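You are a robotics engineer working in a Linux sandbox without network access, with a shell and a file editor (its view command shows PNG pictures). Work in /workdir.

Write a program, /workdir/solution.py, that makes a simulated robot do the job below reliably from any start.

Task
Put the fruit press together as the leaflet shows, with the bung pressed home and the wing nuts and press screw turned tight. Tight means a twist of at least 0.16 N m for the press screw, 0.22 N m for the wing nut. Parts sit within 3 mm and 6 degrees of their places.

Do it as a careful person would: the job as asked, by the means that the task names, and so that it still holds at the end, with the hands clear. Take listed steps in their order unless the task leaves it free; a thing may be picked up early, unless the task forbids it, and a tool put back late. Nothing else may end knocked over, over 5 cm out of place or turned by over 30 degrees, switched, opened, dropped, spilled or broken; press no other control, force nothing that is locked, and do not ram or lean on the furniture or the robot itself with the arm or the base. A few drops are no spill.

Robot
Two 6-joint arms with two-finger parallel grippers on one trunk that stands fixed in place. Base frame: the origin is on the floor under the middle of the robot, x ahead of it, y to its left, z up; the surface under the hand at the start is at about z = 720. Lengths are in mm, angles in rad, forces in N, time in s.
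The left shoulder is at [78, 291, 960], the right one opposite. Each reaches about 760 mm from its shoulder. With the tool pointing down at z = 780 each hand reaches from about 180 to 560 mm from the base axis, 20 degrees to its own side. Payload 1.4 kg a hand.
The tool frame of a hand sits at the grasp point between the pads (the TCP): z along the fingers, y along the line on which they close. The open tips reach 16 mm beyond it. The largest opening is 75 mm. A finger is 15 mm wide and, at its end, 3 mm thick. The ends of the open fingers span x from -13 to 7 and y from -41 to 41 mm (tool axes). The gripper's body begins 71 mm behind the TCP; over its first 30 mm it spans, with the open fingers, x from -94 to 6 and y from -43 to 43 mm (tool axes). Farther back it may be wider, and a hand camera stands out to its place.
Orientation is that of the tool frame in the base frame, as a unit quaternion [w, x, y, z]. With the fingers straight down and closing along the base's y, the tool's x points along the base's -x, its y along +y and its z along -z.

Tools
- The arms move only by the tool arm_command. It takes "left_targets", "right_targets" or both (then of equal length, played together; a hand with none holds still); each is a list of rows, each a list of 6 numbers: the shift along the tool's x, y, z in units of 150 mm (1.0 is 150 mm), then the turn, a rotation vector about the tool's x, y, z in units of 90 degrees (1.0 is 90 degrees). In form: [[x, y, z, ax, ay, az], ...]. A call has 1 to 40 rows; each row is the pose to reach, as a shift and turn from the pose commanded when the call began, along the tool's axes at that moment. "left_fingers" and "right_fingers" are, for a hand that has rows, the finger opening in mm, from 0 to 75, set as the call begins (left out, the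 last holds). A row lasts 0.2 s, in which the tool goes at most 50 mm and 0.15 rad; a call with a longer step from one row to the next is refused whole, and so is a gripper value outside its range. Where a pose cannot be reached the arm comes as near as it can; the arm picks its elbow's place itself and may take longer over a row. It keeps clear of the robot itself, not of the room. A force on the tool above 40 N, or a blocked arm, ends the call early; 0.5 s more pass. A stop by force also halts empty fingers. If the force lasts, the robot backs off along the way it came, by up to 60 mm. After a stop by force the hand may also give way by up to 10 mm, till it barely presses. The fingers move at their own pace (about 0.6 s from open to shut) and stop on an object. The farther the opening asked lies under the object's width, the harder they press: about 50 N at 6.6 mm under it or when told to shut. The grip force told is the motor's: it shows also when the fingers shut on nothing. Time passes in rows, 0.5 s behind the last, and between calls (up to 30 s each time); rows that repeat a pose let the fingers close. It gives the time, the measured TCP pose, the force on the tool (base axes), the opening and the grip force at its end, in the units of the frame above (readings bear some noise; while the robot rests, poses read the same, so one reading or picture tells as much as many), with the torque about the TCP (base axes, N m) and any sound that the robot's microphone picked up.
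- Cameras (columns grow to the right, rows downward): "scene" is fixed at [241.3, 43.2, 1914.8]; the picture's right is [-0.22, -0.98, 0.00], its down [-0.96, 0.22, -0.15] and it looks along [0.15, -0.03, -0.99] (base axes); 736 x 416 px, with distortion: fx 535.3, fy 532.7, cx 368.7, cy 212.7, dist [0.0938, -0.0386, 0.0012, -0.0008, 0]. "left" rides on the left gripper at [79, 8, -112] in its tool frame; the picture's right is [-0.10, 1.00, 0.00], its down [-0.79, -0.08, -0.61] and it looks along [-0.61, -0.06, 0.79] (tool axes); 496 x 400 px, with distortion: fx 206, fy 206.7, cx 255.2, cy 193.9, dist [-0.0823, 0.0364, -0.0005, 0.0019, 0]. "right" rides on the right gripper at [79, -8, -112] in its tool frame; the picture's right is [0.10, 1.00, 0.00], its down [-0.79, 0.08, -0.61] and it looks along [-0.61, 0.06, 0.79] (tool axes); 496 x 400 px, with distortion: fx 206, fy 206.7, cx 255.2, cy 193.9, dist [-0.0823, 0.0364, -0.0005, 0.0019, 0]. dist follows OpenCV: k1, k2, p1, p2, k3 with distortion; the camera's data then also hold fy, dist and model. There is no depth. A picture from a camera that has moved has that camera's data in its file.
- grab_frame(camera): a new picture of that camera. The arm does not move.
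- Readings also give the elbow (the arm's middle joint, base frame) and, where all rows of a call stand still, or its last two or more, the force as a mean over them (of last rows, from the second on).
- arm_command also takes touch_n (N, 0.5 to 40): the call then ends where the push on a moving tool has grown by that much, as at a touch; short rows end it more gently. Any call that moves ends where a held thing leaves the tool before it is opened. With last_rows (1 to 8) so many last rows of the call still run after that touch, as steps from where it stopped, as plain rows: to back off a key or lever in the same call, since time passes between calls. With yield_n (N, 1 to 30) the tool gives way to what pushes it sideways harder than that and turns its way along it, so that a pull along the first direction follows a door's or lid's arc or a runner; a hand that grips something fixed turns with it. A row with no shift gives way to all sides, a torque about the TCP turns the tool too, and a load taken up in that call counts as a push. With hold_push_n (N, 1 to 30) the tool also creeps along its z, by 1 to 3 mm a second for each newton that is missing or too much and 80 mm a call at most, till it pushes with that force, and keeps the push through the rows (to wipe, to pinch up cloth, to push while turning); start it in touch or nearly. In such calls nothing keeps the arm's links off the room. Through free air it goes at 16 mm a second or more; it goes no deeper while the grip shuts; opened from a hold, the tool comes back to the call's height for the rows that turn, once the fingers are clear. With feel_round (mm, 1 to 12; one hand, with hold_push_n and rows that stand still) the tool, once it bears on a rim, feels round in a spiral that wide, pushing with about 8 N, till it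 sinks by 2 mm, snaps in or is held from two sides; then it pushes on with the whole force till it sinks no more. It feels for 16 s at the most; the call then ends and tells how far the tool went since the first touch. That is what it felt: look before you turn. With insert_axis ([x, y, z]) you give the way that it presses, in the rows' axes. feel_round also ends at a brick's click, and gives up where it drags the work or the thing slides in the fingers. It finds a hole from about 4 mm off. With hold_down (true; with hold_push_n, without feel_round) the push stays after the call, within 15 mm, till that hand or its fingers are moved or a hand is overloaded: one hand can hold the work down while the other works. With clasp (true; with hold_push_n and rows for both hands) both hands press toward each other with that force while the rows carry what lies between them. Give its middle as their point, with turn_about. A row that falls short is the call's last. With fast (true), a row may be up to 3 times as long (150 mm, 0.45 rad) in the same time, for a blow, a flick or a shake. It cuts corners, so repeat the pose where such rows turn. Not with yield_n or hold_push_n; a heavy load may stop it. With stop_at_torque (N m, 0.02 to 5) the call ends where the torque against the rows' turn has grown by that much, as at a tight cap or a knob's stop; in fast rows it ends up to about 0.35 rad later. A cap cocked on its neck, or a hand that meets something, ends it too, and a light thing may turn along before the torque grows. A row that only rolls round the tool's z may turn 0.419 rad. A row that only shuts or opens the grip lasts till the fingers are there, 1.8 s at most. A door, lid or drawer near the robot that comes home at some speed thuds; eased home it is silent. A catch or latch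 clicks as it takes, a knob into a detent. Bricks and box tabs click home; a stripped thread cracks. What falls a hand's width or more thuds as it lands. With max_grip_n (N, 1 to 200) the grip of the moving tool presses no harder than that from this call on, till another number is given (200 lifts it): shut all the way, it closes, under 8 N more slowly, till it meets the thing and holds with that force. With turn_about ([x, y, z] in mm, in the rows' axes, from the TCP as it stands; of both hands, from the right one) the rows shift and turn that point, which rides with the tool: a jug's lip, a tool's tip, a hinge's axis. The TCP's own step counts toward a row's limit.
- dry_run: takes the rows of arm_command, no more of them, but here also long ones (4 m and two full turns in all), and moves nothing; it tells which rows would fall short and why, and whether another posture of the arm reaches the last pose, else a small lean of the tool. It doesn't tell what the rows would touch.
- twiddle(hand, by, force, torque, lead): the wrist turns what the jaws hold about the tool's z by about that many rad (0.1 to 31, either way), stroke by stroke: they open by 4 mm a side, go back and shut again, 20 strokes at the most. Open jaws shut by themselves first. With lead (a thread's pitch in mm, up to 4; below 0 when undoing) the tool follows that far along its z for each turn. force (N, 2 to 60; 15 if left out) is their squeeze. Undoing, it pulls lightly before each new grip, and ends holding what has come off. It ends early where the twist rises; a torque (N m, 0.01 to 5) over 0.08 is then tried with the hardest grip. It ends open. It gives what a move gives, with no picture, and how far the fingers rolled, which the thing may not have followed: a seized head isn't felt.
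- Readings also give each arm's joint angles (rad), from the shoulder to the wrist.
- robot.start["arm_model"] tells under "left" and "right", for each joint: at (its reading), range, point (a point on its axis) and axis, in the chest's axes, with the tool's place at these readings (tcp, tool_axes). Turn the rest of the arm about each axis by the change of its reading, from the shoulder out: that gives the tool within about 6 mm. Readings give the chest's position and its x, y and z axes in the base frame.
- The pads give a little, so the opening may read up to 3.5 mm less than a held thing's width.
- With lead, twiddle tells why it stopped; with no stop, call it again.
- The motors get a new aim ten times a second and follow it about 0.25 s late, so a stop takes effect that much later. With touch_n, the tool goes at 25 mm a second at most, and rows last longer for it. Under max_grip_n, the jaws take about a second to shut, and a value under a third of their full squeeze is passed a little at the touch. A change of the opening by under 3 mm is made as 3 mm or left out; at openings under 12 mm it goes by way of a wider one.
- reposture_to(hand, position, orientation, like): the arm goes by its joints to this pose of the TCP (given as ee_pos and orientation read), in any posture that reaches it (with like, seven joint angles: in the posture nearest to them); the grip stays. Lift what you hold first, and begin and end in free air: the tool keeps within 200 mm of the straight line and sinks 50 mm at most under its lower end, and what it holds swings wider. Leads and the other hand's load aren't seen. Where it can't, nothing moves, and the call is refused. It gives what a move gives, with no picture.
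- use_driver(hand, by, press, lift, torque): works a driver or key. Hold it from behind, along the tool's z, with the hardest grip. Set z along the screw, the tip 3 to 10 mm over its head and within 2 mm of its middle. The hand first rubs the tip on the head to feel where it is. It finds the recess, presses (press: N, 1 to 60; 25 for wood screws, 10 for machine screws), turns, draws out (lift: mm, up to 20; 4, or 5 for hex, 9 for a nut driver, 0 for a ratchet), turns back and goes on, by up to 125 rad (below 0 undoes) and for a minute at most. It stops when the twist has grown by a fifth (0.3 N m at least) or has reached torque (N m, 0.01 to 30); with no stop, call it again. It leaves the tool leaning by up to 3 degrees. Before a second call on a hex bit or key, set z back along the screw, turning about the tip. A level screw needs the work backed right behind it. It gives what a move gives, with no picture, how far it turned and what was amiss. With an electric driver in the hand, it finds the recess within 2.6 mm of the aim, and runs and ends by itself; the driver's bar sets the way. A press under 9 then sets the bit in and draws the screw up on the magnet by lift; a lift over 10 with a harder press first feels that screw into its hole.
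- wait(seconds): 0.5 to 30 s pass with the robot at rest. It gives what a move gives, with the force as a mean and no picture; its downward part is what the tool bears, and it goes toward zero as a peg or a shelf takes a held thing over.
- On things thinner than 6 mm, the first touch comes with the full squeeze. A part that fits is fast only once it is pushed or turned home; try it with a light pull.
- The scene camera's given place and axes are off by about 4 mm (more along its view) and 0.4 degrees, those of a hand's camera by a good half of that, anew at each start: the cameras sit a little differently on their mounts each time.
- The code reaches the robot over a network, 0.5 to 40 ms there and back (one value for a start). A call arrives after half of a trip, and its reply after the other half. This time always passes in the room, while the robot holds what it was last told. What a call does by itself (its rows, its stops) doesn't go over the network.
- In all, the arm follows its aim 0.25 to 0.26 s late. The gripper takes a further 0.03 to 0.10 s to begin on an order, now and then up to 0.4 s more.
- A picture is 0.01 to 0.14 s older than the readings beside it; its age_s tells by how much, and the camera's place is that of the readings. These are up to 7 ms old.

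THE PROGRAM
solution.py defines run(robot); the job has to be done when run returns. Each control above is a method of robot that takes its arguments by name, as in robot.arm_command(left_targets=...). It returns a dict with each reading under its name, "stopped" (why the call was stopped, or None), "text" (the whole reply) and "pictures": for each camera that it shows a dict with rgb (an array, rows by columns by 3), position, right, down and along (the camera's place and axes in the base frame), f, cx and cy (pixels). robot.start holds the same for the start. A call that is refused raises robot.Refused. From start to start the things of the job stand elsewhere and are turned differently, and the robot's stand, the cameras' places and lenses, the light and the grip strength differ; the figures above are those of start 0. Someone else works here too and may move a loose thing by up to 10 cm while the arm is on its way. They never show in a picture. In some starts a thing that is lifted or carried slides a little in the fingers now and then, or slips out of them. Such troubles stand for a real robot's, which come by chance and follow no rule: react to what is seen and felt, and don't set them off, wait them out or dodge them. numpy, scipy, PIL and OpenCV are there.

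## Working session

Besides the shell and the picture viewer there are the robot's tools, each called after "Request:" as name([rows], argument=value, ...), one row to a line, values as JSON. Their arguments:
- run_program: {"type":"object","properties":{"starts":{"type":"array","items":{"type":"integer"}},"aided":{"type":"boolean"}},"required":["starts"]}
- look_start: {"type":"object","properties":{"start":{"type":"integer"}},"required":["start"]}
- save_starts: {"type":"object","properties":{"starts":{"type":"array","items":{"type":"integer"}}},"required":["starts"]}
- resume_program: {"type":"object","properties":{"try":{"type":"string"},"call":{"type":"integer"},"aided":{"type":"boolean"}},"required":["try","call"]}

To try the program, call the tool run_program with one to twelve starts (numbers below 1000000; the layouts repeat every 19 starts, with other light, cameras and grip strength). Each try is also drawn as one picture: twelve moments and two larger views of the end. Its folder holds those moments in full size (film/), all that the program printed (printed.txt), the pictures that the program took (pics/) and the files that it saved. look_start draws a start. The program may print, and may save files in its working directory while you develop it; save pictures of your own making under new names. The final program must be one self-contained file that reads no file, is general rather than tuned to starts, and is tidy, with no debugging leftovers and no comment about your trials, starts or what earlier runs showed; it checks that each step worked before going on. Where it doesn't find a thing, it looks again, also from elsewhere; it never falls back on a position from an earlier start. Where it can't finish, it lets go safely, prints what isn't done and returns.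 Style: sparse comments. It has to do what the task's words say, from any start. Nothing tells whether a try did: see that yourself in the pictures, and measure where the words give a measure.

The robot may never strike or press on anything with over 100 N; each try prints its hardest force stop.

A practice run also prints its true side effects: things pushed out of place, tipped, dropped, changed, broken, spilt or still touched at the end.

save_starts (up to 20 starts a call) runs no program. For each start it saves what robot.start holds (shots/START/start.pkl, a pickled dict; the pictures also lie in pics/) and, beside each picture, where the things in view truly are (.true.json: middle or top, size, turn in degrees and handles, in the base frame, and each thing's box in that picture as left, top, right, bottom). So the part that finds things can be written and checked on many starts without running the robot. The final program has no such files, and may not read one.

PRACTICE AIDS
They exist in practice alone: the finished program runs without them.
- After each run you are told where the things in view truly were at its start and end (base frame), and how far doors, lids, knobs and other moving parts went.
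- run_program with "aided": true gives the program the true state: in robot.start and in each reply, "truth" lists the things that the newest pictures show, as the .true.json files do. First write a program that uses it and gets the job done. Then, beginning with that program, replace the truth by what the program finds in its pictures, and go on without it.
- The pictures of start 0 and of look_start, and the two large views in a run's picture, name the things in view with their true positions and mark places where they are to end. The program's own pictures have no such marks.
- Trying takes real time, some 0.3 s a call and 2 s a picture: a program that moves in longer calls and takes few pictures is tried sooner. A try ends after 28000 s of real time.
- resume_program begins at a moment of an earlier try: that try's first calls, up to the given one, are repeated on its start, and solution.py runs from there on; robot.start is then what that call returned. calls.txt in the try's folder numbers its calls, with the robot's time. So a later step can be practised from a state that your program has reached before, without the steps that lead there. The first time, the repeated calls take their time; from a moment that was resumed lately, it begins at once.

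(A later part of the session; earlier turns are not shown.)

```bash
cd /workdir && cat src/e_vision.py
```

```text
# ---------------------------------------------------------------- pictures

# Brightness, red to green and green to blue, as logarithms against the table: middle and spread.
COLOURS = {
    "steel": ((0.55, -0.145, -0.15), (0.5, 0.06, 0.06)),
    "brown": ((-0.7, 0.22, 0.2), (0.4, 0.09, 0.14)),
    "wood": ((-0.1, 0.17, 0.34), (0.5, 0.08, 0.11)),
    "red": ((-0.4, 0.8, 0.0), (0.9, 0.35, 0.2)),
    "black": ((-0.7, -0.11, -0.12), (0.45, 0.07, 0.07)),
    "brass": ((0.2, 0.06, 0.55), (0.9, 0.09, 0.22)),
    "cream": ((0.85, -0.12, -0.02), (0.35, 0.06, 0.07)),
}
WORK_AREA = (240.0, 770.0, -560.0, 620.0)


def around(point, half):
    return point[0] - half, point[0] + half, point[1] - half, point[1] + half


class View:
    def __init__(self, picture, mount, q, balls):
        self.mount, self.q, self.balls, self.correction = mount, q, balls, mount.correction
        self.pose = self.camera(mount.errors)
        self.focal = np.array([picture["f"], picture.get("fy", picture["f"])])
        self.centre = np.array([picture["cx"], picture["cy"]], float)
        self.dist = np.array(picture.get("dist", np.zeros(5)), float)
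        self.rgb = cv2.GaussianBlur(picture["rgb"].astype(np.float32), (0, 0), 0.6)
        self.root = np.sqrt(self.rgb + 10)
        self.size = np.array(self.rgb.shape[1::-1])
        self.maps = {}

    def camera(self, errors):
        return self.correction @ self.mount.camera(self.q, errors)

    @property
    def eye(self):
        return self.pose[:3, 3]

    def project(self, points):
        local = (points - self.eye) @ self.pose[:3, :3]
        depth = np.maximum(local[..., 2], 1e-3)
        x, y = (np.clip(local[..., i] / depth, -2, 2) for i in (0, 1))
        k1, k2, p1, p2, k3 = self.dist
        r = x * x + y * y
        g = np.maximum(1 + r * (k1 + r * (k2 + r * k3)), 0.7) + 2 * (p1 * y + p2 * x)
        return np.stack([x * g + p2 * r, y * g + p1 * r], -1) * self.focal + self.centre

    def inside(self, uv):
        return ((uv > 3) & (uv < self.size - 4)).all(-1)

    def open_to(self, points):
        """Which points are in the picture and not behind an arm."""
        clear = self.inside(self.project(points))
        balls = carry(self.pose, self.balls[:, :3]) - self.eye
        clear[clear] = ~pierced(points[clear] - self.eye, balls, self.balls[:, 3]).any(1)
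        return clear

    def sample(self, image, uv, method=cv2.INTER_LINEAR):
        uv = uv.astype(np.float32)
        return np.concatenate([cv2.remap(image, uv[i:i + 30000], None, method) for i in range(0, len(uv), 30000)])

    def pixel_size(self, point):
        return np.linalg.norm(point - self.eye) / self.focal[0]

    def table_tone(self):
        table = at_height(grid(np.arange(290, 660, 15), np.arange(-400, 500, 15)), TABLE)
        return np.median(np.log(self.sample(self.rgb, self.project(table[self.open_to(table)])[None])[0] + 8), 0)

    def colour(self, name):
        """How much each pixel looks like the colour, 0 to 1."""
        if "tone" not in self.maps:
            logs = np.log(self.rgb + 8) - self.mount.tone
            self.maps["tone"] = logs @ np.float32([[1 / 3, 1, 0], [1 / 3, -1, 1], [1 / 3, 0, -1]])
        if name not in self.maps:
            middle, width = np.float32(COLOURS[name])
            self.maps[name] = np.exp(-0.25 * (((self.maps["tone"] - middle) / width) ** 2).sum(2) ** 1.5)
        return self.maps[name]

    def grain(self, blur):
        """The direction of the edge at each pixel, as a vector at twice its angle."""
        if blur not in self.maps:
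            gx, gy = (cv2.Sobel(self.root, -1, i, 1 - i) / 8 for i in (1, 0))
            tensor = np.dstack([(gx * gx - gy * gy).sum(2), 2 * (gx * gy).sum(2), (gx * gx + gy * gy).sum(2)])
            tensor /= tensor[..., 2:] + 0.12
            self.maps[blur] = cv2.GaussianBlur(tensor[..., :2], (0, 0), blur)
        return self.maps[blur]

    def normals(self, points, tangents):
        along = unit(self.project(points + 0.5 * tangents) - self.project(points))
        return along[..., ::-1] * [-1, 1]

    def support(self, points, normals, blur):
        """Summed agreement of the picture with each set of edge points."""
        grain = self.sample(self.grain(blur), self.project(points).reshape(-1, points.shape[-2], 2))
        nx, ny = np.moveaxis(normals, -1, 0)
        grain = grain.reshape(points.shape[:-1] + (2,))
        return (grain[..., 0] * (nx * nx - ny * ny) + grain[..., 1] * 2 * nx * ny).sum(-1)

    def match(self, uv, normals, reach):
        """How far along its normal the nearest clear edge lies from each point, and how clear it is."""
        steps = np.arange(-reach - 1.5, reach + 1.51, 0.5)
        lines = uv[:, None] + normals[:, None] * steps[:, None]
        along = normals[:, None, ::-1] * [1, -1]
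        profile = sum(self.sample(self.root, lines + k * along, cv2.INTER_CUBIC) for k in (-1, 0, 1)) / 3
        slope = np.linalg.norm(profile[:, 2:] - profile[:, :-2], axis=2)
        peak = (slope[:, 1:-1] >= slope[:, 2:]) & (slope[:, 1:-1] > slope[:, :-2])
        merit = peak * np.minimum(slope[:, 1:-1], 1.5) * np.exp(-(steps[2:-2] / reach) ** 2)
        i, j = np.arange(len(uv)), merit.argmax(1) + 1
        a, b, c = slope[i, j - 1], slope[i, j], slope[i, j + 1]
        fine = np.clip(0.25 * (a - c) / np.minimum(a - 2 * b + c, -1e-6), -0.5, 0.5)
        return steps[j + 1] + fine, peak.any(1) * np.clip((b - 0.15) / 0.5, 0, 1)


class Room:
    """What stands where, and the fitting of that to pictures."""

    def __init__(self, arms):
        self.arms, self.things, self.area = arms, [], WORK_AREA

    def add(self, part, local=None, holder=None):
        self.things.append(Thing(part, local, holder))
        return self.things[-1]

    def known(self):
        return [thing for thing in self.things if thing.found]

    def hidden(self, eye, points, things):
        hidden = np.zeros(len(points), bool)
        if things:
            poses = np.array([thing.pose for thing in things])
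            middles = carry(poses, [[thing.part.middle] for thing in things])[:, 0]
            near = pierced(points - eye, middles - eye, np.array([thing.part.size for thing in things]))
            for thing, M, rays in zip(things, inv(poses), near.T):
                rays = rays & ~hidden
                if rays.any():
                    hidden[rays] = thing.part.hides(carry(M, eye), carry(M, points[rays]))
        return hidden

    def covered(self, view, points, things=None):
        covered = ~view.open_to(points)
        covered[~covered] = self.hidden(view.eye, points[~covered], self.known() if things is None else things)
        return covered

    def outline(self, view, things):
        """The edge points of things that the view shows, their directions and whose they are."""
        points, tangents, owners = [np.zeros((0, 3))], [np.zeros((0, 3))], [np.zeros(0, int)]
        for k, thing in enumerate(things):
            M = thing.pose
            p, t = thing.part.edges(carry(inv(M), view.eye))
            points.append(carry(M, p))
            tangents.append(t @ M[:3, :3].T)
            owners.append(np.full(len(p), k))
        points, tangents, owners = np.vstack(points), np.vstack(tangents), np.concatenate(owners)
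        shown = ~self.covered(view, points) & (np.abs((unit(points - view.eye) * tangents).sum(1)) < 0.985)
        return points[shown], tangents[shown], owners[shown]

    def family(self, thing):
        return [other for other in self.known() if other.rides(thing)]

    def agreement(self, views, *things):
        """How well the views bear the things out, 0 to 1, and how many edge points they show of them."""
        hits, count = 0.0, 0
        for view in views:
            points, tangents, _ = self.outline(view, things)
            if len(points):
                normals = view.normals(points, tangents)
                gap, weight = view.match(view.project(points), normals, 1.5)
                grain = view.sample(view.grain(0.5), view.project(points)[None])[0]
                lined_up = (grain * np.c_[normals[:, 0] ** 2 - normals[:, 1] ** 2, 2 * normals.prod(1)]).sum(1)
                hits += ((weight > 0.05) * (lined_up > 0.5 * np.linalg.norm(grain, axis=1)) * np.exp(-(gap / 0.9) ** 4)).sum()
                count += len(points)
        return hits / (count + 3), count

    def hues(self, views, thing, spots, screens):
        """For each spot of the thing that the screens leave in sight, how much it has the thing's colour."""
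        values, spots = [], carry(thing.pose, spots)
        for view in views if len(spots) else []:
            shown = spots[~self.covered(view, spots, screens)]
            if len(shown):
                values += list(view.sample(view.colour(thing.part.colour), view.project(shown)[None])[0])
        return np.array(values)

    def tint(self, views, thing):
        values = self.hues(views, thing, thing.part.spots, [other for other in self.known() if other is not thing])
        return values.sum() / (len(values) + 1)

    def shade(self, views, point):
        """How bright a small spot is against the surface round it, as a logarithm."""
        probes, ratios = point + at_height(np.r_[ngon(2, 4), ngon(10, 8)], 0), [0.0]
        for view in views:
            if view.open_to(probes).all():
                light = np.log(view.sample(view.rgb, view.project(probes)[None])[0].mean(1) + 8)
                ratios.append(light[:4].mean() - np.median(light[4:]))
        return np.mean(ratios)

    def adjust(self, views, movers, marks=(), reaches=(3, 2, 1.5), learn=False):
        """Fits the movers (thing: spread) to the views. With marks, things that stay, it fits the cameras too."""
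        things = [t for t in self.known() if t in marks or any(t.rides(mover) for mover in movers)]
        cameras = learn or bool(marks)
        mounts = list(dict.fromkeys(view.mount for view in views)) if cameras else []
        bases = {**movers, **{m: np.linalg.cholesky(m.doubt) for m in mounts},
                 **{view: view.mount.jitter for view in views if cameras}}
        ends = np.cumsum([basis.shape[1] for basis in bases.values()])
        slot = {key: slice(end - basis.shape[1], end) for (key, basis), end in zip(bases.items(), ends)}
        x, first = np.zeros(ends[-1]), {thing: thing.pose for thing in movers}
        links = {view: np.zeros((6, len(x))) for view in views}
        given = {view: view.camera(view.mount.errors) for view in views}
        for view in views if cameras else []:
            probes = [view.camera(view.mount.errors + 0.01 * d) for d in bases[view.mount].T]
            links[view][:, slot[view.mount]] = 100 * displacement(given[view], np.array(probes)).T
            links[view][:, slot[view]] = bases[view]
        if cameras:
            stack = np.vstack([links[view] / np.repeat([1, 0.003], 3)[:, None] for view in views])
            moved = np.concatenate([displacement(given[view], view.pose) / np.repeat([1, 0.003], 3) for view in views])
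            x = np.linalg.solve(stack.T @ stack + 1e-3 * np.eye(len(x)), stack.T @ moved)

        def apply():
            for thing, basis in movers.items():
                thing.put(displaced(first[thing], basis @ x[slot[thing]]), thing.holder)
            for view in views if cameras else []:
                errors = view.mount.errors + bases[view.mount] @ x[slot[view.mount]]
                view.pose = displaced(view.camera(errors), bases[view] @ x[slot[view]])

        information = np.eye(len(x))
        for reach in reaches:
            found = {}
            for view in views:
                points, tangents, owners = self.outline(view, things)
                if len(points):
                    uv, normals = view.project(points), view.normals(points, tangents)
                    gap, weight = view.match(uv, normals, reach)
                    local = inv(np.array([t.pose for t in things]))[owners] @ np.c_[points, np.ones(len(uv))][..., None]
                    found[view] = local, owners, uv + normals * gap[:, None], normals, weight
            for _ in range(2):
                information, pull = np.eye(len(x)), -x
                poses = np.array([thing.pose for thing in things])
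                for view, (local, owners, target, normals, weight) in found.items():
                    points = (poses[owners] @ local)[:, :3, 0]
                    uv = view.project(points)
                    gap = ((target - uv) * normals).sum(1)
                    rate = np.stack([((view.project(points + d) - uv) * normals).sum(1) for d in 0.1 * np.eye(3)], 1) * 10
                    J = -np.c_[rate, np.cross(points - view.eye, rate)] @ links[view]
                    for thing, basis in movers.items():
                        own = np.array([t.rides(thing) for t in things])[owners]
                        J[own, slot[thing]] = np.c_[rate, np.cross(points - thing.pose[:3, 3], rate)][own] @ basis
                    w = weight / (1 + (gap / (0.3 * reach)) ** 2) ** 2 / 0.6 ** 2
                    information = information + J.T @ (J * w[:, None])
                    pull = pull + J.T @ (w * gap)
                x = x + np.linalg.solve(information, pull)
                apply()
        doubt = np.linalg.inv(information)
        for mount in mounts if learn else []:
            mount.errors = mount.errors + bases[mount] @ x[slot[mount]]
            mount.doubt = bases[mount] @ doubt[slot[mount], slot[mount]] @ bases[mount].T

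    def swivel(self, view, things, limit):
        """Turns the view's camera, by up to limit degrees, to where it best shows the things."""
        for half, step, blur in ((limit, 0.9, 2.5), (1.0, 0.33, 1.0)):
            points, tangents, _ = self.outline(view, things)
            if len(points) < 30:
                return
            thin = len(points) // 160 + 1
            points, tangents = points[::thin], tangents[::thin]
            spins = turn(np.radians(grid(span(half, step), span(half, step), span(half, 2 * step))) @ view.pose[:3, :3].T)
            scores = view.support((points - view.eye) @ spins + view.eye, view.normals(points, tangents), blur)
            view.pose = pose(spins[scores.argmax()] @ view.pose[:3, :3], view.eye)

    def choose(self, views, thing, poses, blur, head_start=0.0):
        """Puts the thing at the one of these poses that the views bear out best. The first may have a head start."""
        moves, scores = poses @ inv(thing.pose), np.r_[head_start, np.zeros(len(poses) - 1)]
        for view in views:
            points, tangents, _ = self.outline(view, self.family(thing))
            if len(points) > 5:
                thin = len(points) // 100 + 1
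                for i in range(0, len(poses), 1500):
                    M = moves[i:i + 1500]
                    moved = carry(M, points[::thin])
                    normals = view.normals(moved, tangents[::thin] @ np.swapaxes(M[:, :3, :3], 1, 2))
                    scores[i:i + 1500] += view.support(moved, normals, blur)
        if scores.any():
            thing.put(poses[scores.argmax()], thing.holder)

    def best_views(self, views, point, size, n=3):
        """The views that show the place most closely."""
        probes = point + np.r_[at_height(ngon(0.6 * size, 6), 0), [12 * UP]]
        merits = [(~self.covered(view, probes)).mean() ** 2 / view.pixel_size(point) for view in views]
        return [views[i] for i in np.argsort(merits)[::-1][:n] if merits[i] > 0]

    def silhouette(self, view, things):
        mask = np.zeros(view.rgb.shape[:2], np.uint8)
        for thing in things:
            for solid in thing.part.solids:
                corners = carry(thing.pose, solid)
                if ((corners - view.eye) @ view.pose[:3, 2]).min() > 20:
                    cv2.fillConvexPoly(mask, cv2.convexHull(np.int32(view.project(corners).round())), 1)
        return mask

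    def vacant(self, view):
        """The pixels that show none of the known things."""
        return np.float32(1 - cv2.dilate(self.silhouette(view, self.known()), np.ones((3, 3))))

    def spill(self, view, thing):
        """How much the thing's colour goes on beyond its outline."""
        gaps = cv2.distanceTransform(1 - self.silhouette(view, [thing]), cv2.DIST_L2, 3)
        pixel = view.pixel_size(thing.middle)
        band = (gaps > 1.5 + 2 / pixel) & (gaps < 3 + 9 / pixel) & (self.vacant(view) > 0)
        return view.colour(thing.part.colour)[band].sum() / (band.sum() + 10)

    def hints(self, views, thing, area, level):
        """Places in the area where the colours suggest the thing, best first, each with a way to lie."""
        (x0, y0), (x1, y1) = np.maximum(area, self.area)[::2], np.minimum(area, self.area)[1::2]
        step = 1.5 if thing.part.small else 3.0
        xs, ys = np.arange(x0, max(x1, x0 + 20), step), np.arange(y0, max(y1, y0 + 20), step)
        places, hints = grid(xs, ys), []
        masks = [self.vacant(view) if level == TABLE else np.ones_like(view.rgb[..., 0]) for view in views]
        for rest, period, faces in thing.part.rests:
            total, weights = 0.0, 5e-2
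            for face, (view, mask) in itertools.product(np.atleast_1d(faces), zip(views, masks)):
                points = at_height(places, level + face)
                coarse = points.reshape(len(xs), len(ys), 3)[2::4, 2::4]
                shown = np.float32(view.open_to(coarse.reshape(-1, 3))).reshape(coarse.shape[:2])
                if shown.any():
                    uv = view.project(points).reshape(len(xs), len(ys), 2)
                    weight = cv2.resize(shown, uv.shape[1::-1]) * view.sample(mask, uv) / view.pixel_size(points.mean(0))
                    total, weights = total + weight * view.sample(view.colour(thing.part.colour), uv), weights + weight
            if np.ndim(total) == 0:
                break
            plan, best = np.float32(total / weights), np.zeros((len(xs), len(ys)), np.float32)
            half = int(thing.part.size / step) + 8
            for yaw in np.arange(0, period or 1, 15):
                mask = np.zeros((2 * half + 1,) * 2, np.uint8)
                for solid in thing.part.solids:
                    corners = carry(pose(rz(yaw)) @ rest, solid)[:, 1::-1] / step + half
                    cv2.fillConvexPoly(mask, cv2.convexHull(np.int32(corners.round())), 1)
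                ring = cv2.dilate(mask, np.ones((11, 11))) - cv2.dilate(mask, np.ones((3, 3)))
                best = np.maximum(best, cv2.filter2D(plan, -1, np.float32(mask / mask.sum() - 0.8 * ring / ring.sum())))
            peaks = np.flatnonzero((best == cv2.dilate(best, np.ones((13, 13)))) & (best > 0.06))
            hints += [(best.flat[i], places[i], rest, period) for i in peaks]
        return [hint[1:] for hint in sorted(hints, key=lambda hint: -hint[0])]

    def try_at(self, views, thing, place, rest, period, level, half):
        """Tries all turns and small shifts of the thing about a place, and leaves it at the best."""
        pixel = min(view.pixel_size(np.r_[place, level]) for view in views)
        step = max(1.5 * pixel, half / 5)
        shifts = at_height(grid(span(half, step), span(half, step)), 0)
        turns = span(15, min(15, np.degrees(1.5 * step / thing.part.size))) if period else np.zeros(1)
        best = (-np.inf,)
        for yaw in np.arange(0, period or 1, 30):
            thing.put(pose(rz(yaw), (*place, level)) @ rest)
            centre, scores, count = np.r_[place, level], 0.0, 15
            for view in views:
                points, tangents, _ = self.outline(view, self.family(thing))
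                if len(points):
                    thin = len(points) // 120 + 1
                    spun = (points[::thin] - centre) @ np.swapaxes(rz(turns), 1, 2) + centre
                    normals = view.normals(spun, tangents[::thin] @ np.swapaxes(rz(turns), 1, 2))
                    scores = scores + view.support(spun[:, None] + shifts[:, None], normals[:, None], 1.0)
                    count += spun.shape[1]
            if count > 15 and scores.max() / count > best[0]:
                i, j = np.unravel_index(scores.argmax(), scores.shape)
                best = scores.max() / count, pose(rz(yaw + turns[i]), centre + shifts[j]) @ rest
        if len(best) > 1:
            thing.put(best[1])

    def merit(self, views, thing):
        fit, count = self.agreement(views, thing)
        colour = self.tint(views, thing) - (2 * self.spill(views[0], thing) if thing.part.slim else 0)
        return fit * np.clip(0.5 + colour / 0.4, 0, 1) * min(1.0, count / 50 if len(views) > 1 else count / 25)

    def evidence(self, view, thing, unseen=1.0):
        """How well edges and colour bear the thing out, if the view shows enough of it."""
        fit, count = self.agreement([view], thing)
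        return fit + min(self.tint([view], thing), 0.2) if count > 15 else unseen

    def absent(self, view, thing):
        """Whether the view plainly shows the thing's place without it."""
        others, place = [other for other in self.known() if not other.rides(thing)], thing.local
        if self.covered(view, carry(thing.pose, thing.part.spots), others).mean() > 0.3 or self.tint([view], thing) > 0.08:
            return False
        fit = self.agreement([view], thing)[0]
        self.adjust([view], {thing: spread(3, 3, 1, az=3)}, reaches=(6, 4, 2))
        fit, thing.local = max(fit, self.agreement([view], thing)[0] - 0.1), place
        return fit < 0.2

    def refine(self, views, thing, reaches=(3, 2, 1.5)):
        """Fits a thing that rests on something level, also in the turns that look alike, and tells how well it fits."""
        freedom = np.c_[spread(4, 4, 0.4, az=8), spread_about(thing.pose, thing.pose, az=5 * thing.part.small)]
        self.adjust(views, {thing: freedom}, reaches=reaches)
        first, floor, results = thing.pose, thing.corners[:, 2].min(), []
        shifts = pose(p=at_height(grid(span(5, 1), span(5, 1)), 0))
        for other in [None] + [np.eye(4)] * thing.part.small + thing.part.alike:
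            if other is not None:
                thing.put(first @ other, thing.holder)
                if thing.corners[:, 2].min() < floor - 1:
                    continue
                if thing.part.small:
                    self.choose(views, thing, shifts @ thing.pose, 1.0)
                self.adjust(views, {thing: freedom}, reaches=reaches)
            fit, count = self.agreement(views, thing)
            signs = self.hues(views, thing, thing.part.telltale, self.known()) - 0.3
            stays = other is None or np.trace(other) > 3.99
            results.append(((fit - 0.3) * count + 8 * signs.sum() + 30 * self.tint(views, thing) + 5 * stays, thing.local))
        dbg("  alike", np.array([result[0] for result in results])) if thing.part.alike else None
        thing.local = max(results, key=lambda result: result[0])[1]
        merit, M = self.merit(views, thing), thing.pose
        if thing.part.pitch and slant(M) > 45:
            # A nut that has rolled onto one wing is gripped as if it lay level.
            thing.put(M @ pose(rz(-np.degrees(np.arctan(M[2, 0] / M[2, 1])))), thing.holder)
        return merit

    def search(self, views, thing, area=WORK_AREA, level=TABLE, least=0.42, shun=()):
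        """Looks for the thing, unless it is borne out best where it is. If it isn't found, it keeps no place."""
        best, known = (least, None), thing.pose if thing.found else None
        thing.local = thing.holder = None
        taken = self.known()
        hints = [hint for hint in self.hints(views, thing, area, level)
                 if self.room_at(np.r_[hint[0], level + 5], taken) > 0
                 and all(np.linalg.norm(hint[0] - place[:2]) > 15 for place in shun)]
        for hint in [None] * (known is not None) + hints[:3 + 2 * len(thing.part.rests)]:
            if best[0] > 0.62 and (len(thing.part.rests) == 1 or np.linalg.norm(hint[0] - best[1][:2, 3]) > 25):
                continue
            thing.local = None
            near = self.best_views(views, np.r_[hint[0] if hint else known[:2, 3], level + 15], thing.part.size)
            if not near:
                continue
            if hint:
                self.try_at(near, thing, *hint, level, 6 + thing.part.size / 8)
            else:
                thing.put(known)
            merit = self.refine(near, thing) + 0.03 * (hint is None)
            dbg("  try", thing, merit)
            if merit > best[0] and self.room_at(carry(thing.pose, thing.part.spots), taken) > -1.5:
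                best = merit, thing.pose
        thing.local = best[1]
        return thing.found

    def reconsider(self, view, thing, least):
        """Looks for a loose thing anew, in all its ways to lie, where it is taken to be."""
        level, place = thing.corners[:, 2].min(), thing.local
        if not self.search([view], thing, around(thing.middle, 30 + thing.part.size / 2), level if level > TABLE + 8 else TABLE, least):
            thing.local = place
            return False
        return True

    def room_at(self, points, things):
        points = np.atleast_2d(points)
        return self.clearance(np.c_[points, np.zeros(len(points))], things, floor=False)

    def clearance(self, balls, things, cap=40.0, floor=True):
        """The least distance of each set of balls from the things and the table."""
        flat = balls.reshape(-1, 4)
        gaps = np.minimum(flat[:, 2] - flat[:, 3] - TABLE, cap) if floor else np.full(len(flat), cap, float)
        for thing in things:
            reach = thing.part.size + cap + flat[:, 3]
            near = np.flatnonzero(((flat[:, :3] - thing.middle) ** 2).sum(1) < reach ** 2)
            for frame, (hx, hy, hz, corner, wall) in thing.part.bulk if len(near) else []:
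                x, y, z = (np.abs(carry(inv(thing.pose @ frame), flat[near, :3])) - [hx - corner, hy - corner, hz]).T
                side = np.hypot(np.maximum(x, 0), np.maximum(y, 0)) + np.minimum(np.maximum(x, y), 0) - corner
                side = np.maximum(side, -side - wall)
                gap = np.hypot(np.maximum(side, 0), np.maximum(z, 0)) + np.minimum(np.maximum(side, z), 0)
                gaps[near] = np.minimum(gaps[near], gap - flat[near, 3])
        return gaps.reshape(balls.shape[:-1]).min(-1)
```

```bash
cd /workdir && cat src/d_arm.py src/i_turn.py
```

```text
# ---------------------------------------------------------------- the arms

STIFFNESS = np.array([80.0, 80.0, 80.0, 9.5, 9.5, 9.5])
FRICTION = np.radians([0.38, 0.42, 0.42, 0.61, 0.68, 0.65])
# Angles for each N m of load: the friction that it adds, and by how much the motors overbear it.
RUB = np.radians([0.107, 0.107, 0.107, 0.55, 0.8, 0.7])
YIELD = np.radians([0, 0.018, 0.035, 0.05, 0.64, 0])
TRAIL = np.radians([0.2, 0.07, 0.03, 0.04, 0.1, 0.06])
PLAY = np.radians([0, 0, 0, 0.13, 0.12, 0.2])
FLEX = np.radians([0, 0, 0, 0.42, 0, 0])
DROOP = np.radians([0, 0.3, 0.1, 0, 0, 0])
TRUNK = np.array([162.0, 440.0, 935.0])


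def finger_balls():
    """x, y, z and radius, with y from the pad."""
    balls = []
    for z in (14.5, 11, 7, 3, -2, -8, -15, -24, -35, -47):
        r = np.interp(-z, [-16, 0, 20, 40, 55], [2.6, 5, 12, 20, 26]) / 2
        far = np.interp(-z, [-16, 0, 18, 35, 48], [-5, -15, -35, -60, -94])
        n = min(int((8 - far) / (2 * r)) + 1, 5)
        balls += [(x, r, z, r) for x in np.linspace(far + r, 8 - r, n)]
    return np.array(balls)


FINGER = np.r_[finger_balls(), [(x, 17, -68, 15) for x in (-80, -55, -30, -5)]]
PALM = np.array([(x, y, -74, 15) for x in (-80, -55, -30, -5) for y in (-32, -11, 11, 32)]
                + [(-44, 0, z, 33) for z in (-105, -130, -155)])


def camera_pose(picture):
    axes = np.array([picture["right"], picture["down"], picture["along"]]).T
    return pose(Rotation.from_matrix(axes).as_matrix(), picture["position"])


class Mount:
    """The fixed camera's error of place, learnt from what it sees."""

    jitter = spread(0.05, 0.05, 0.05, 0.003, 0.003, 0.003)
    correction = np.eye(4)

    def __init__(self, picture):
        self.side = "scene"
        self.given = camera_pose(picture)
        self.errors, self.tone = np.zeros(6), None
        self.doubt = np.diag(np.r_[4, 4, 6, np.radians([0.3] * 3)] ** 2)

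    def camera(self, q, errors):
        return displaced(self.given, errors)


class Arm:
    """An arm with soft joints. Its errors of stand, joints and camera are learnt from its pictures."""

    jitter = spread(0.8, 0.8, 0.8, 0.12, 0.12, 0.12)

    def __init__(self, robot, side):
        self.robot, self.side = robot, side
        self.sign = 1 if side == "left" else -1
        self.chain = Chain(robot.start, side)
        self.errors, self.doubt = np.radians(-0.75) * np.eye(17)[4], self.first_doubt()
        self.way, self.slack, self.sag = np.zeros(6), np.zeros(6), np.zeros(6)
        self.friction, self.heard = FRICTION.copy(), []
        self.note(robot.start)
        self.aim = self.motors.copy()
        self.lens = inv(self.chain.fk(self.motors)) @ camera_pose(robot.start["pictures"][side])
        x, y, z = self.lens[:3, 3]
        self.stalk = np.array([(s * x, y, z - 9, 8) for s in (0, 0.2, 0.4, 0.6, 0.8)] + [(x + 8, y, z - 9, 17)])
        self.correction = np.eye(4)
        self.cargo, self.held_gap, self.held_at, self.held_as, self.mishaps = None, 0.0, None, None, 0
        self.aligned, self.tone, self.other = False, None, None

    def first_doubt(self):
        """The covariance of the errors. Their shifts of the tool cancel where it stands ahead of the shoulder."""
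        ahead, angles = np.array([430.0, 0, -110]), [5, 8, 9, 10]
        levers = self.chain.jacobian(self.chain.ik(pose(pointing(0, 0), self.chain.shoulder + ahead)))[:3]
        sizes = np.r_[2, 2, 2.5, np.radians([0.35, 0.35, 0.35, 0.15, 0.25, 2.4, 1.6, 2.6]), 2, 2, 2, np.radians([0.15] * 3)]
        causes = np.diag(sizes)
        causes[:3, angles] = -np.c_[np.cross(UP, ahead), levers[:, 3:]] * sizes[angles]
        return causes @ causes.T

    def note(self, reply):
        q = np.array(reply[self.side + "_joint angles"])[JOINTS]
        J, rounding = self.chain.jacobian(q)[:3], reply[self.side + "_ee_pos"] - self.chain.fk(q)[:3, 3]
        self.motors = q + J.T @ np.linalg.solve(J @ J.T + 5e3 * np.eye(3), rounding)
        self.gap, self.squeeze = reply[self.side + "_finger_gap"], reply[self.side + "_gripper_force"]
        self.force = np.array(reply.get(self.side + "_mean force", reply[self.side + "_contact_force"]))
        self.torque = np.array(reply[self.side + "_ft_torque"])
        self.heard += [reply["heard"]] if reply.get("heard") else []

    @property
    def q(self):
        return self.motors - TRAIL * self.slack

    @property
    def pose(self):
        return self.tool(self.q)

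    @property
    def foot(self):
        """The middle of the underside of the held thing, in the tool frame."""
        return self.cargo.local[:3, 3]

    def stand(self, errors):
        centre = pose(p=self.chain.shoulder)
        return centre @ nudge(errors[:6]) @ inv(centre)

    def bend(self, q, errors):
        load = self.chain.loads(q)
        return np.r_[0, errors[6:11]] + DROOP + FLEX * load + PLAY * np.tanh(load / 0.05)

    def camera(self, q, errors):
        return self.stand(errors) @ self.chain.fk(q + self.bend(q, errors)) @ self.lens @ nudge(errors[11:])

    def tool(self, q):
        return self.correction @ self.stand(self.errors) @ self.chain.fk(q + self.bend(q, self.errors))

    def solve(self, goals, exact=True):
        links = self.chain.ik(inv(self.correction @ self.stand(self.errors)) @ goals)
        q = links - np.r_[0, self.errors[6:11]]
        for _ in range(2 * exact):
            q = links - self.bend(q, self.errors)
        return q

    def elbow_room(self, q):
        """How far the elbow is from nearly straight, both as it reads and as it really is."""
        swing, bend = self.chain.hand * q[..., 0], q[..., 2] + self.chain.crook
        farther = (self.errors[0] * np.cos(swing) + self.errors[1] * np.sin(swing)) * (1 / self.chain.links).sum()
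        return np.minimum(bend, np.arccos(np.clip(np.cos(bend) + farther, -1, 1))) - 0.18

    def margin(self, q):
        """The least angle left to a joint's end."""
        low, high = self.chain.limits.T
        return np.minimum(np.minimum(q - low, high - q).min(-1), self.elbow_room(q))

    def hand_balls(self, gap):
        """Balls that fill the hand, in the tool frame, for one or more openings."""
        half = np.asarray(gap, float)[..., None, None] / 2
        finger = FINGER + half * [0, 1, 0, 0]
        fixed = np.broadcast_to(np.r_[PALM, self.stalk], finger.shape[:-2] + (len(PALM) + len(self.stalk), 4))
        return np.concatenate([finger, finger * [1, -1, 1, 1], fixed], -2)

    def link_balls(self, q):
        _, points, axes = self.chain.frames(q)
        shoulder, elbow, wrist, yaw, roll = (points[..., j, :] for j in range(1, 6))
        motor = yaw + 0.8 * axes[..., 4, :] * ((yaw - roll) * axes[..., 4, :]).sum(-1, keepdims=True)
        centres = [a + t * (b - a) for a, b in ((shoulder, elbow), (elbow, wrist)) for t in (0.2, 0.4, 0.6, 0.8, 1)]
        centres = carry(self.stand(self.errors), np.stack(centres + [(wrist + yaw) / 2, motor, roll], -2))
        return np.concatenate([centres, np.full(centres.shape[:-1] + (1,), 42.0)], -1)

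    def balls(self, q, gap, tools=None):
        hand = self.hand_balls(gap)
        centres = carry(self.tool(q) if tools is None else tools, hand[..., :3])
        radii = np.broadcast_to(hand[..., 3:], centres.shape[:-1] + (1,))
        return np.concatenate([np.concatenate([centres, radii], -1), self.link_balls(q)], -2)

    def trunk_room(self, q):
        """How far the hand and the forearm keep from the robot's trunk, as the controller reckons it."""
        balls = np.delete(self.balls(q, self.gap, self.chain.fk(q)), np.s_[-13:-8], -2)
        return ((np.abs(balls[..., :3]) - TRUNK).max(-1) - balls[..., 3]).min(-1)

    def send(self, aims, fingers=None, **options):
        """Plays joint aims as rows."""
        poses, aims = [self.chain.fk(self.aim)], np.clip(aims, *(self.chain.limits + [0.01, -0.01]).T)
        for goal in self.chain.fk(aims):
            step = offset(inv(poses[-1]) @ goal)
            n = int(max(np.linalg.norm(step[:3]) / 48, np.linalg.norm(step[3:]) / 0.145)) + 1
            poses += list(between(poses[-1], goal, np.arange(1, n + 1) / n))
        if fingers is not None:
            options[self.side + "_fingers"] = float(np.clip(fingers, 0, 75))
        for i in range(0, len(poses) - 1, 40):
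            rows = offset(inv(poses[i]) @ np.array(poses[i + 1:i + 41])) / np.repeat([150, np.pi / 2], 3)
            try:
                reply = self.robot.arm_command(**{self.side + "_targets": rows.tolist()}, **options)
            except self.robot.Refused:
                reply = {"stopped": True}
            if reply["stopped"] or any("reach" in key for key in reply):
                self.reset()
                self.other.reset()
                raise Failed("the arm was stopped")
            self.note(reply)
        self.aim = aims[-1]

    def reset(self):
        """A stop drops the aims of both arms. This gives the arm a known aim again, where it is."""
        self.note(self.robot.wait(seconds=0.5))
        self.aim, self.way = self.motors.copy(), np.zeros(6)
        here = self.chain.fk(self.aim)
        with contextlib.suppress(self.robot.Refused):
            self.note(self.robot.reposture_to(
                hand=self.side, position=here[:3, 3].tolist(), like=np.insert(self.aim, 2, 0).tolist(),
                orientation=np.roll(Rotation.from_matrix(here[:3, :3]).as_quat(), 1).tolist()))

    def strain(self, path, point, force):
        """By how much the joints' aims must lead for a point of the tool to bear on something."""
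        levers = self.chain.jacobian(path, carry(self.chain.fk(path), [point])[:, 0])
        return (1e-3 * np.asarray(force)[..., None] * levers[:, :3]).sum(1) / STIFFNESS

    def follow(self, path, push=None, free=True, rest=1, **options):
        """Goes through joint poses, one a row, leading the joints by their friction, the load and the push."""
        path = np.array(path)
        strain = self.strain(path, *push) if push else np.zeros_like(path)
        if self.cargo:
            strain += self.strain(path, carry(self.cargo.local, self.cargo.part.middle), self.cargo.part.weight * UP)
        path, strain = (np.r_[rows, [rows[-1]] * rest] for rows in (path, strain))
        before, loads = self.motors, self.chain.loads(path)
        aims = path + self.sag + strain - YIELD * loads
        leads = self.friction + TRAIL + RUB * np.abs(strain * STIFFNESS - loads)
        for aim, lead, step in zip(aims, leads, np.diff(path, axis=0, prepend=[self.q])):
            self.way = np.clip(self.way + step / 0.001, -1, 1)
            aim += self.way * lead
        recent = np.r_[[self.q], path][-rest - 6:]
        travelled = np.abs(recent[-1] - recent[0]) > 0.015
        self.send(aims, **options)
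        self.slack = np.where(travelled, self.way, np.clip(self.slack + (self.motors - before) / TRAIL, -1, 1))
        dbg_weigh(self, path, travelled, free)
        if free:
            short = np.clip(path[-1] - self.q, -0.015, 0.015) * (np.abs(self.way) > 0.99)
            self.sag = np.clip(0.9 * self.sag + 0.3 * short, -0.012, 0.012)
            self.friction += 0.06 * travelled * self.way * short

    def sweep(self, corners, pace=40.0, **options):
        """Goes through corners in joint space, easing in and out."""
        corners = np.array([self.q, *corners])
        fine = np.vstack([np.linspace(a, b, 12, endpoint=False) for a, b in zip(corners, corners[1:])] + [corners[-1:]])
        poses = self.chain.fk(fine)
        steps = offset(inv(poses[:-1]) @ poses[1:])
        rows = np.maximum(np.linalg.norm(steps[:, :3], axis=1), 300 * np.linalg.norm(steps[:, 3:], axis=1)) / pace
        length = np.r_[0, np.cumsum(rows + 1e-9)]
        n = int(length[-1] + 2.5)
        speed = np.minimum(1, np.minimum((np.arange(n) + 1) / 2, (n - np.arange(n)) / 3.5))
        marks = np.cumsum(speed) / speed.sum() * length[-1]
        self.follow(np.transpose([np.interp(marks, length, joint) for joint in fine.T]), **options)

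    def line(self, goal, pace=12.0, **options):
        """Goes straight to the goal, but keeps within reach and off the trunk."""
        n = 4 + int(6 * np.linalg.norm(displacement(self.pose, goal)[3:]))
        poses = between(self.pose, goal, np.arange(1, n + 1) / n)
        inward = unit((self.chain.shoulder - goal[:3, 3]) * [1, 1, 0])
        for _ in range(80):
            path = self.solve(poses)
            far, near = self.elbow_room(path) < 0.03, self.trunk_room(path) < 0
            if not (far | near).any():
                break
            poses[far, :3, 3] += inward
            poses[near, 0, 3] += 1
        self.sweep(np.clip(path, *self.chain.limits.T), pace, **options)

    def miss(self, goal, point=(0, 0, 0)):
        return carry(goal, point) - carry(self.pose, point)

    def settle(self, goal, within=0.8, point=(0, 0, 0), tries=4, free=True):
        """Creeps on till the point of the tool is where the goal has it."""
        for _ in range(tries):
            error = np.r_[self.miss(goal, point), displacement(self.pose, goal)[3:]] * np.repeat([1, 80], 3)
            if np.linalg.norm(error[:2]) < within and np.abs(error[2:]).max() < 2 * within:
                return
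            J = self.chain.jacobian(self.q, carry(self.pose, point)) * np.repeat([1, 80], 3)[:, None]
            options = []
            for used in itertools.product((False, True), repeat=6):
                step = np.zeros(6)
                step[list(used)] = np.linalg.lstsq(J[:, list(used)], error, rcond=None)[0]
                left = ((error - J @ step) ** 2 @ [1, 1, 0.25, 1, 1, 1]
                        + (0.002 * J[:, list(used)]).T ** 2 @ [1, 1, 0.25, 1, 1, 1] @ np.ones(sum(used)))
                if self.margin(self.q + step) >= min(self.margin(self.q), 0.02):
                    options.append((left, step))
            step = min(options, key=lambda option: option[0])[1]
            if not step.any():
                return
            self.way[step == 0] *= 0.5
            self.follow([self.q + step], free=free, rest=2)

    def relax(self, fingers=None, **options):
        """Takes the spring out of the joints."""
        self.way = np.zeros(6)
        self.send([self.motors + self.sag - YIELD * self.chain.loads(self.q)] * 2, fingers, **options)

    def fingers(self, opening, **options):
        self.send([self.aim], opening, **options)


# ---------------------------------------------------------------- turning

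BITE, TIGHT, TIGHT_PUSH = 0.1, 0.3, 9.0
CRANK, BAR = 33.0, 92.4


def clockwise(point, deg, pitch=0.0):
    """The motion of a right-hand thread that stands upright at the point."""
    return pose(rz(-deg), point - np.multiply.outer(deg, UP) * pitch / 360) @ pose(p=-point)


class Turner(Carrier):
    def captive(self, arm):
        """Whether the foot of the held thing is kept from going to and fro."""
        here, places = arm.pose, []
        for way in (5, -5):
            arm.follow([arm.solve(here @ shift(y=way))], free=False, rest=2)
            places.append(carry(arm.pose, arm.foot))
        dbg("  play", places[0] - places[1])
        return np.linalg.norm(places[0] - places[1]) < 4.5

    def enter(self, arm, stop, goal):
        """Sets the held thing into a narrow seat, feeling for it in a spiral with the lightest touch."""
        share = np.linspace(0, 1, 36)
        for radius in (2.0, 3.0, 4.0, 3.0, 5.0):
            mouth = shift(z=stop.entry) @ goal
            arm.line(shift(z=-3) @ mouth, 4, free=False)
            dbg("  down", arm.miss(mouth, arm.foot))
            if arm.miss(mouth, arm.foot)[2] < 4:
                centre = np.clip(0.5 * arm.miss(mouth, arm.foot), -2, 2) * [1, 1, 0]
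                spiral = rz(1260 * share) @ [radius, 0, 0] * np.sqrt(share)[:, None] - np.outer(3 + 2 * share, UP)
                arm.follow(arm.solve(pose(p=centre + spiral) @ mouth), free=False)
                dbg("  felt", arm.miss(mouth, arm.foot))
            self.wiggle(arm, shift(z=-min(stop.entry, 10)) @ mouth, 1.5, 2.0)
            dbg("  pushed", arm.miss(mouth, arm.foot))
            *aside, depth = arm.miss(mouth, arm.foot)
            if min(stop.entry / 4, 4) < depth and np.linalg.norm(aside) < 7 and (depth > 7 or self.captive(arm)):
                arm.line(goal, 6, free=False)
                self.wiggle(arm, goal, 1.0, 3.0)
                dbg("  home", arm.miss(mouth, arm.foot))
                return goal
            arm.line(shift(z=HOVER) @ mouth, 6, free=False)
            goal = self.sight(arm, stop, knocked=True)
            arm.settle(shift(z=stop.entry + HOVER) @ goal, 0.7, arm.foot)
        raise Failed(f"the {arm.cargo.part.name} doesn't go in")

    def press(self, arm, goal):
        """Presses the held thing down, harder and harder. Tells whether it snapped in."""
        arm.heard, force = [], 2.0
        while force < 41 and arm.force[2] < 32 and arm.miss(goal, arm.foot)[2] < 7 and not arm.heard:
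            force += 3
            arm.follow([arm.solve(goal)] * 2, (arm.foot, -force * UP), False)
            dbg("  press", force, arm.miss(goal, arm.foot), arm.force)
        arm.follow([arm.solve(goal)] * 5, (arm.foot, np.outer([-1.1, -1.1, -0.7, -0.4, -0.1], force * UP)), False)
        return bool(arm.heard)

    def gauge(self, arm, thing, sure=False, least=0.25):
        """Finds how a part stands on its thread; unless sure of its turn, it tries all turns."""
        room, view, first, results = self.room, self.look(arm, self.base), thing.pose, []
        for yaw in range(0, 180, 15):
            thing.put(first @ pose(rz(yaw)), thing.holder)
            spins, heights = grid(span(6, 3), span(thing.part.pitch + 1, 0.8)).T
            room.choose([view], thing, thing.pose @ pose(rz(spins), np.outer(heights, UP)), 1.0)
            room.adjust([view], {thing: spread(z=1.5, az=3)}, reaches=(2, 1.5))
            results.append((room.agreement([view], thing)[0], thing.local))
            if sure and results[0][0] > 0.5:
                break
        fit, thing.local = max(results, key=lambda result: result[0])
        dbg("  gauge", thing, fit, room.tint([view], thing), len(results))
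        dbg_view(room, view)
        if fit < least:
            thing.lose()
            raise Failed(f"the {thing.part.name} is not on its thread")

    def stroke_room(self, arm, tools, thing):
        """How far clockwise the arm can turn these tool poses about the thing."""
        paths = clockwise(thing.pose[:3, 3], np.arange(0, 181, 7.5)) @ tools[:, None]
        free = arm.margin(arm.solve(np.array([paths, shift(z=15) @ paths]), exact=False)).min(0) > 0.1
        if free.any():
            hand = arm.hand_balls(60)
            hand = hand[hand[:, 2] < -10]
            balls = np.dstack([carry(paths[free], hand[:, :3]), np.tile(hand[:, 3], (free.sum(), 1))])
            free[free] = self.room.clearance(balls, self.planner.obstacles(thing), 5) > 3
        return np.cumprod(free, 1)[:, 1:].sum(1) * 7.5

    def purchase(self, thing, twists):
        """Which of these holds on a part on its thread gives the longest stroke: arm, grasp and width."""
        options, tilts = [], np.arange(5, 51, 5.0)
        for arm, (frame, width), flip in itertools.product(self.arms, twists, (0, 180)):
            grasps = frame @ pose(pointing(flip, tilts)) @ pose(p=-TIP)
            angles = self.stroke_room(arm, thing.pose @ grasps, thing)
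            far = np.linalg.norm(arm.pose[:3, 3] - thing.middle) > 150
            options += [(min(angle, 150 if len(twists) > 1 else 35) - abs(tilt - 15) / 2 - 20 * far, arm, grasp, width)
                        for angle, tilt, grasp in zip(angles, tilts, grasps) if angle > 10]
        if not options:
            return self.purchase(thing, thing.part.twists) if len(twists) == 1 else None
        return max(options, key=lambda option: option[0])[1:]

    def stroke(self, arm, thing, step, push, running, most):
        """Turns the gripped part step by step, till the twist has grown by most. Tells the twists felt."""
        first, axis, gap, angle, twists = arm.pose, thing.pose[:3, 3], arm.gap, 0.0, [running]
        reach = max(self.stroke_room(arm, first[None], thing)[0], 15)
        while angle < reach and twists[-1] < running + most:
            end = min(angle + (step if twists[-1] < running + BITE else 5), reach)
            path = clockwise(axis, np.linspace(angle, end, int((end - angle) / 7.6) + 2)[1:], thing.part.pitch) @ first
            arm.follow(arm.solve(path), (TIP, -push * UP), False)
            dbg("  twist", end, arm.torque[2], np.degrees(displacement(arm.pose, path[-1])[5]), arm.gap)
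            if abs(arm.gap - gap) > 0.8:
                break
            angle = end
            twists.append(arm.torque[2])
        turned = -heading(arm.pose[:3, :3] @ first[:3, :3].T @ [1, 0, 0]) % 360
        thing.put(clockwise(axis, turned if turned < 270 else 0, thing.part.pitch) @ thing.pose, thing.holder)
        return twists[1:], twists[-1] < running + BITE and angle == reach

    def wind(self, nut, seat):
        """Turns a nut down to the seat's height, by the tips and by the hub in turn, then tight by the tips."""
        history, smooth, left, unfelt = [], True, nut.pose[2, 3] - seat, 1
        for _ in range(60):
            hold = self.purchase(nut, nut.part.twists[:2 if smooth or left > 2.5 else 1])
            if hold is None:
                raise Failed("the wing nut is out of reach")
            arm, grasp, width = hold
            above, by_tips = shift(z=12) @ nut.pose @ grasp, width == nut.part.twists[0][1]
            dbg("STROKE", arm, tilt_of(above), width)
            back = wrap(heading(above[:3, 1]) - heading(arm.pose[:3, 1]) - 90) + 90
            path = arm.solve(clockwise(nut.middle, back * np.linspace(0.9, 0, 10)) @ above)
            if np.linalg.norm(arm.miss(above)) < 40 and arm.margin(path).min() > 0.04 and np.abs(path[0] - arm.q).max() < 0.8:
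                arm.sweep(path, fingers=62)
            else:
                self.travel(arm, arm.solve(shift(z=8) @ above), 62)
            self.gauge(arm, nut, smooth, 0.15 + 0.1 * unfelt)
            if np.linalg.norm(displacement(above, nut.pose @ grasp)[3:]) > 0.15:
                continue
            left, running = nut.pose[2, 3] - seat, np.median(history) if len(history) > 2 else 0.15
            arm.line(nut.pose @ grasp, 8, free=False)
            arm.settle(nut.pose @ grasp, 1.5, TIP, 2, free=False)
            arm.relax(0, max_grip_n=200)
            dbg("  gap", arm.gap, arm.miss(nut.pose @ grasp, TIP))
            twists, step = [], 180 if left > 3 else 30 if left > 1.5 else 12 if smooth else 6
            unfelt = 0 if abs(arm.gap + 1.1 - width) < 1.3 else unfelt + 1
            if not unfelt:
                twists, smooth = self.stroke(arm, nut, step, 3.0 * (left > 6), running, 1.5 * TIGHT if by_tips else BITE)
                arm.relax()
            arm.fingers(62)
            if by_tips and left < 2 and max(twists, default=0) > running + TIGHT:
                return arm.line(shift(z=15) @ arm.pose, 8, free=False)
            history += twists if smooth else []
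        raise Failed("the wing nut doesn't get tight")

    def crank_attitude(self, centre):
        """The arm and the turn of its hand with which the closed fingertips go round the centre best."""
        ring = centre + np.vstack([at_height(ngon(CRANK + 10, 6), z) for z in (-10, 10)])
        yaw, tilt = grid(np.arange(-90, 91, 10), np.arange(15, 66, 5)).T
        options = []
        for arm in self.arms:
            stack = arm.solve(pose(pointing(yaw, tilt)[:, None], ring) @ pose(p=-TIP), exact=False)
            margin = arm.margin(stack).min(1)
            cost = tilt / 10 + 15 * np.maximum(0.35 - margin, 0) ** 2 + 0.5 * np.abs(stack[:, 0, 4] - np.pi / 2)
            options += [(cost[k], arm, pointing(yaw[k], tilt[k])) for k in np.flatnonzero(margin > 0.08)]
        if not options:
            raise Failed("the screw is out of reach")
        return min(options, key=lambda option: option[0])[1:]

    def crank(self, screw, seat):
        """Turns the screw down to the seat's height and tight, with the closed fingertips on its bar."""
        def tip_at(angle, height):
            return pose(R, centre + rz(angle) @ [CRANK, 0, 0] + np.multiply.outer(height + BAR - 7, UP)) @ pose(p=-TIP)

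        force, arm = 1.0, None
        for _ in range(16):
            other, R = self.crank_attitude(carry(screw.pose, BAR * UP))
            centre = (screw.pose[:3, 3] + 6 * R[:, 2]) * [1, 1, 0]
            near = heading(-R[:, 2])
            above = pose(p=-20 * unit(R[:, 2] * [1, 1, 0]) + 28 * UP) @ tip_at(near, screw.pose[2, 3])
            if other is arm:
                arm.line(above, 20)
            else:
                arm = other
                self.travel(arm, arm.solve(above), 0)
            self.gauge(arm, screw)
            angle, height = near + wrap(heading(screw.pose[:3, 0]) + 90 - near, 180), screw.pose[2, 3]
            if force >= TIGHT_PUSH and height < seat + 2.5:
                return
            dbg("CRANK", arm, tilt_of(pose(R)), angle, height - seat)
            arm.line(tip_at(angle, height + 28), 20)
            arm.line(tip_at(angle, height), 10)
            force, sink, stop = 1.0, 0.0, max(height - 12, seat + 2) if height > seat + 4 else height - 4
            while height > stop and force < TIGHT_PUSH:
                step = 180 if height > seat + 3 and force < 4 else 20
                angles = angle - np.linspace(0, step, step // 20 + 1)[1:]
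                heights = height - (angle - angles) * screw.part.pitch / 360
                path, pushes = tip_at(angles, heights), force * rz(angles) @ [0, -1, 0]
                arm.follow(arm.solve(shift(z=sink) @ path), (TIP, pushes), False)
                lag = wrap(heading(carry(arm.pose, TIP) - centre) - angles[-1])
                give = arm.chain.jacobian(arm.q, carry(arm.pose, TIP))[:3].T @ rz(angles[-1]) @ [0, -1, 0]
                force = max(force + 0.7 * np.radians(lag) * CRANK / (1e-3 * give ** 2 @ (1 / STIFFNESS)), 0.5)
                sink = np.clip(sink + 0.5 * arm.miss(path[-1], TIP)[2], -8, 4)
                dbg("  crank", wrap(angles[-1]), heights[-1] - seat, "lag", lag, "force", force, arm.miss(path[-1], TIP), np.linalg.norm((carry(arm.pose, TIP) - screw.pose[:3, 3])[:2]), arm.force)
                angle, height = angles[-1] + lag, heights[-1] + lag * screw.part.pitch / 360
            arm.relax()
            arm.line(tip_at(angle + 15, height + 28), 10, free=False)
            screw.put(shift(z=height - screw.pose[2, 3]) @ screw.pose, screw.holder)
        raise Failed("the press screw doesn't get tight")
```

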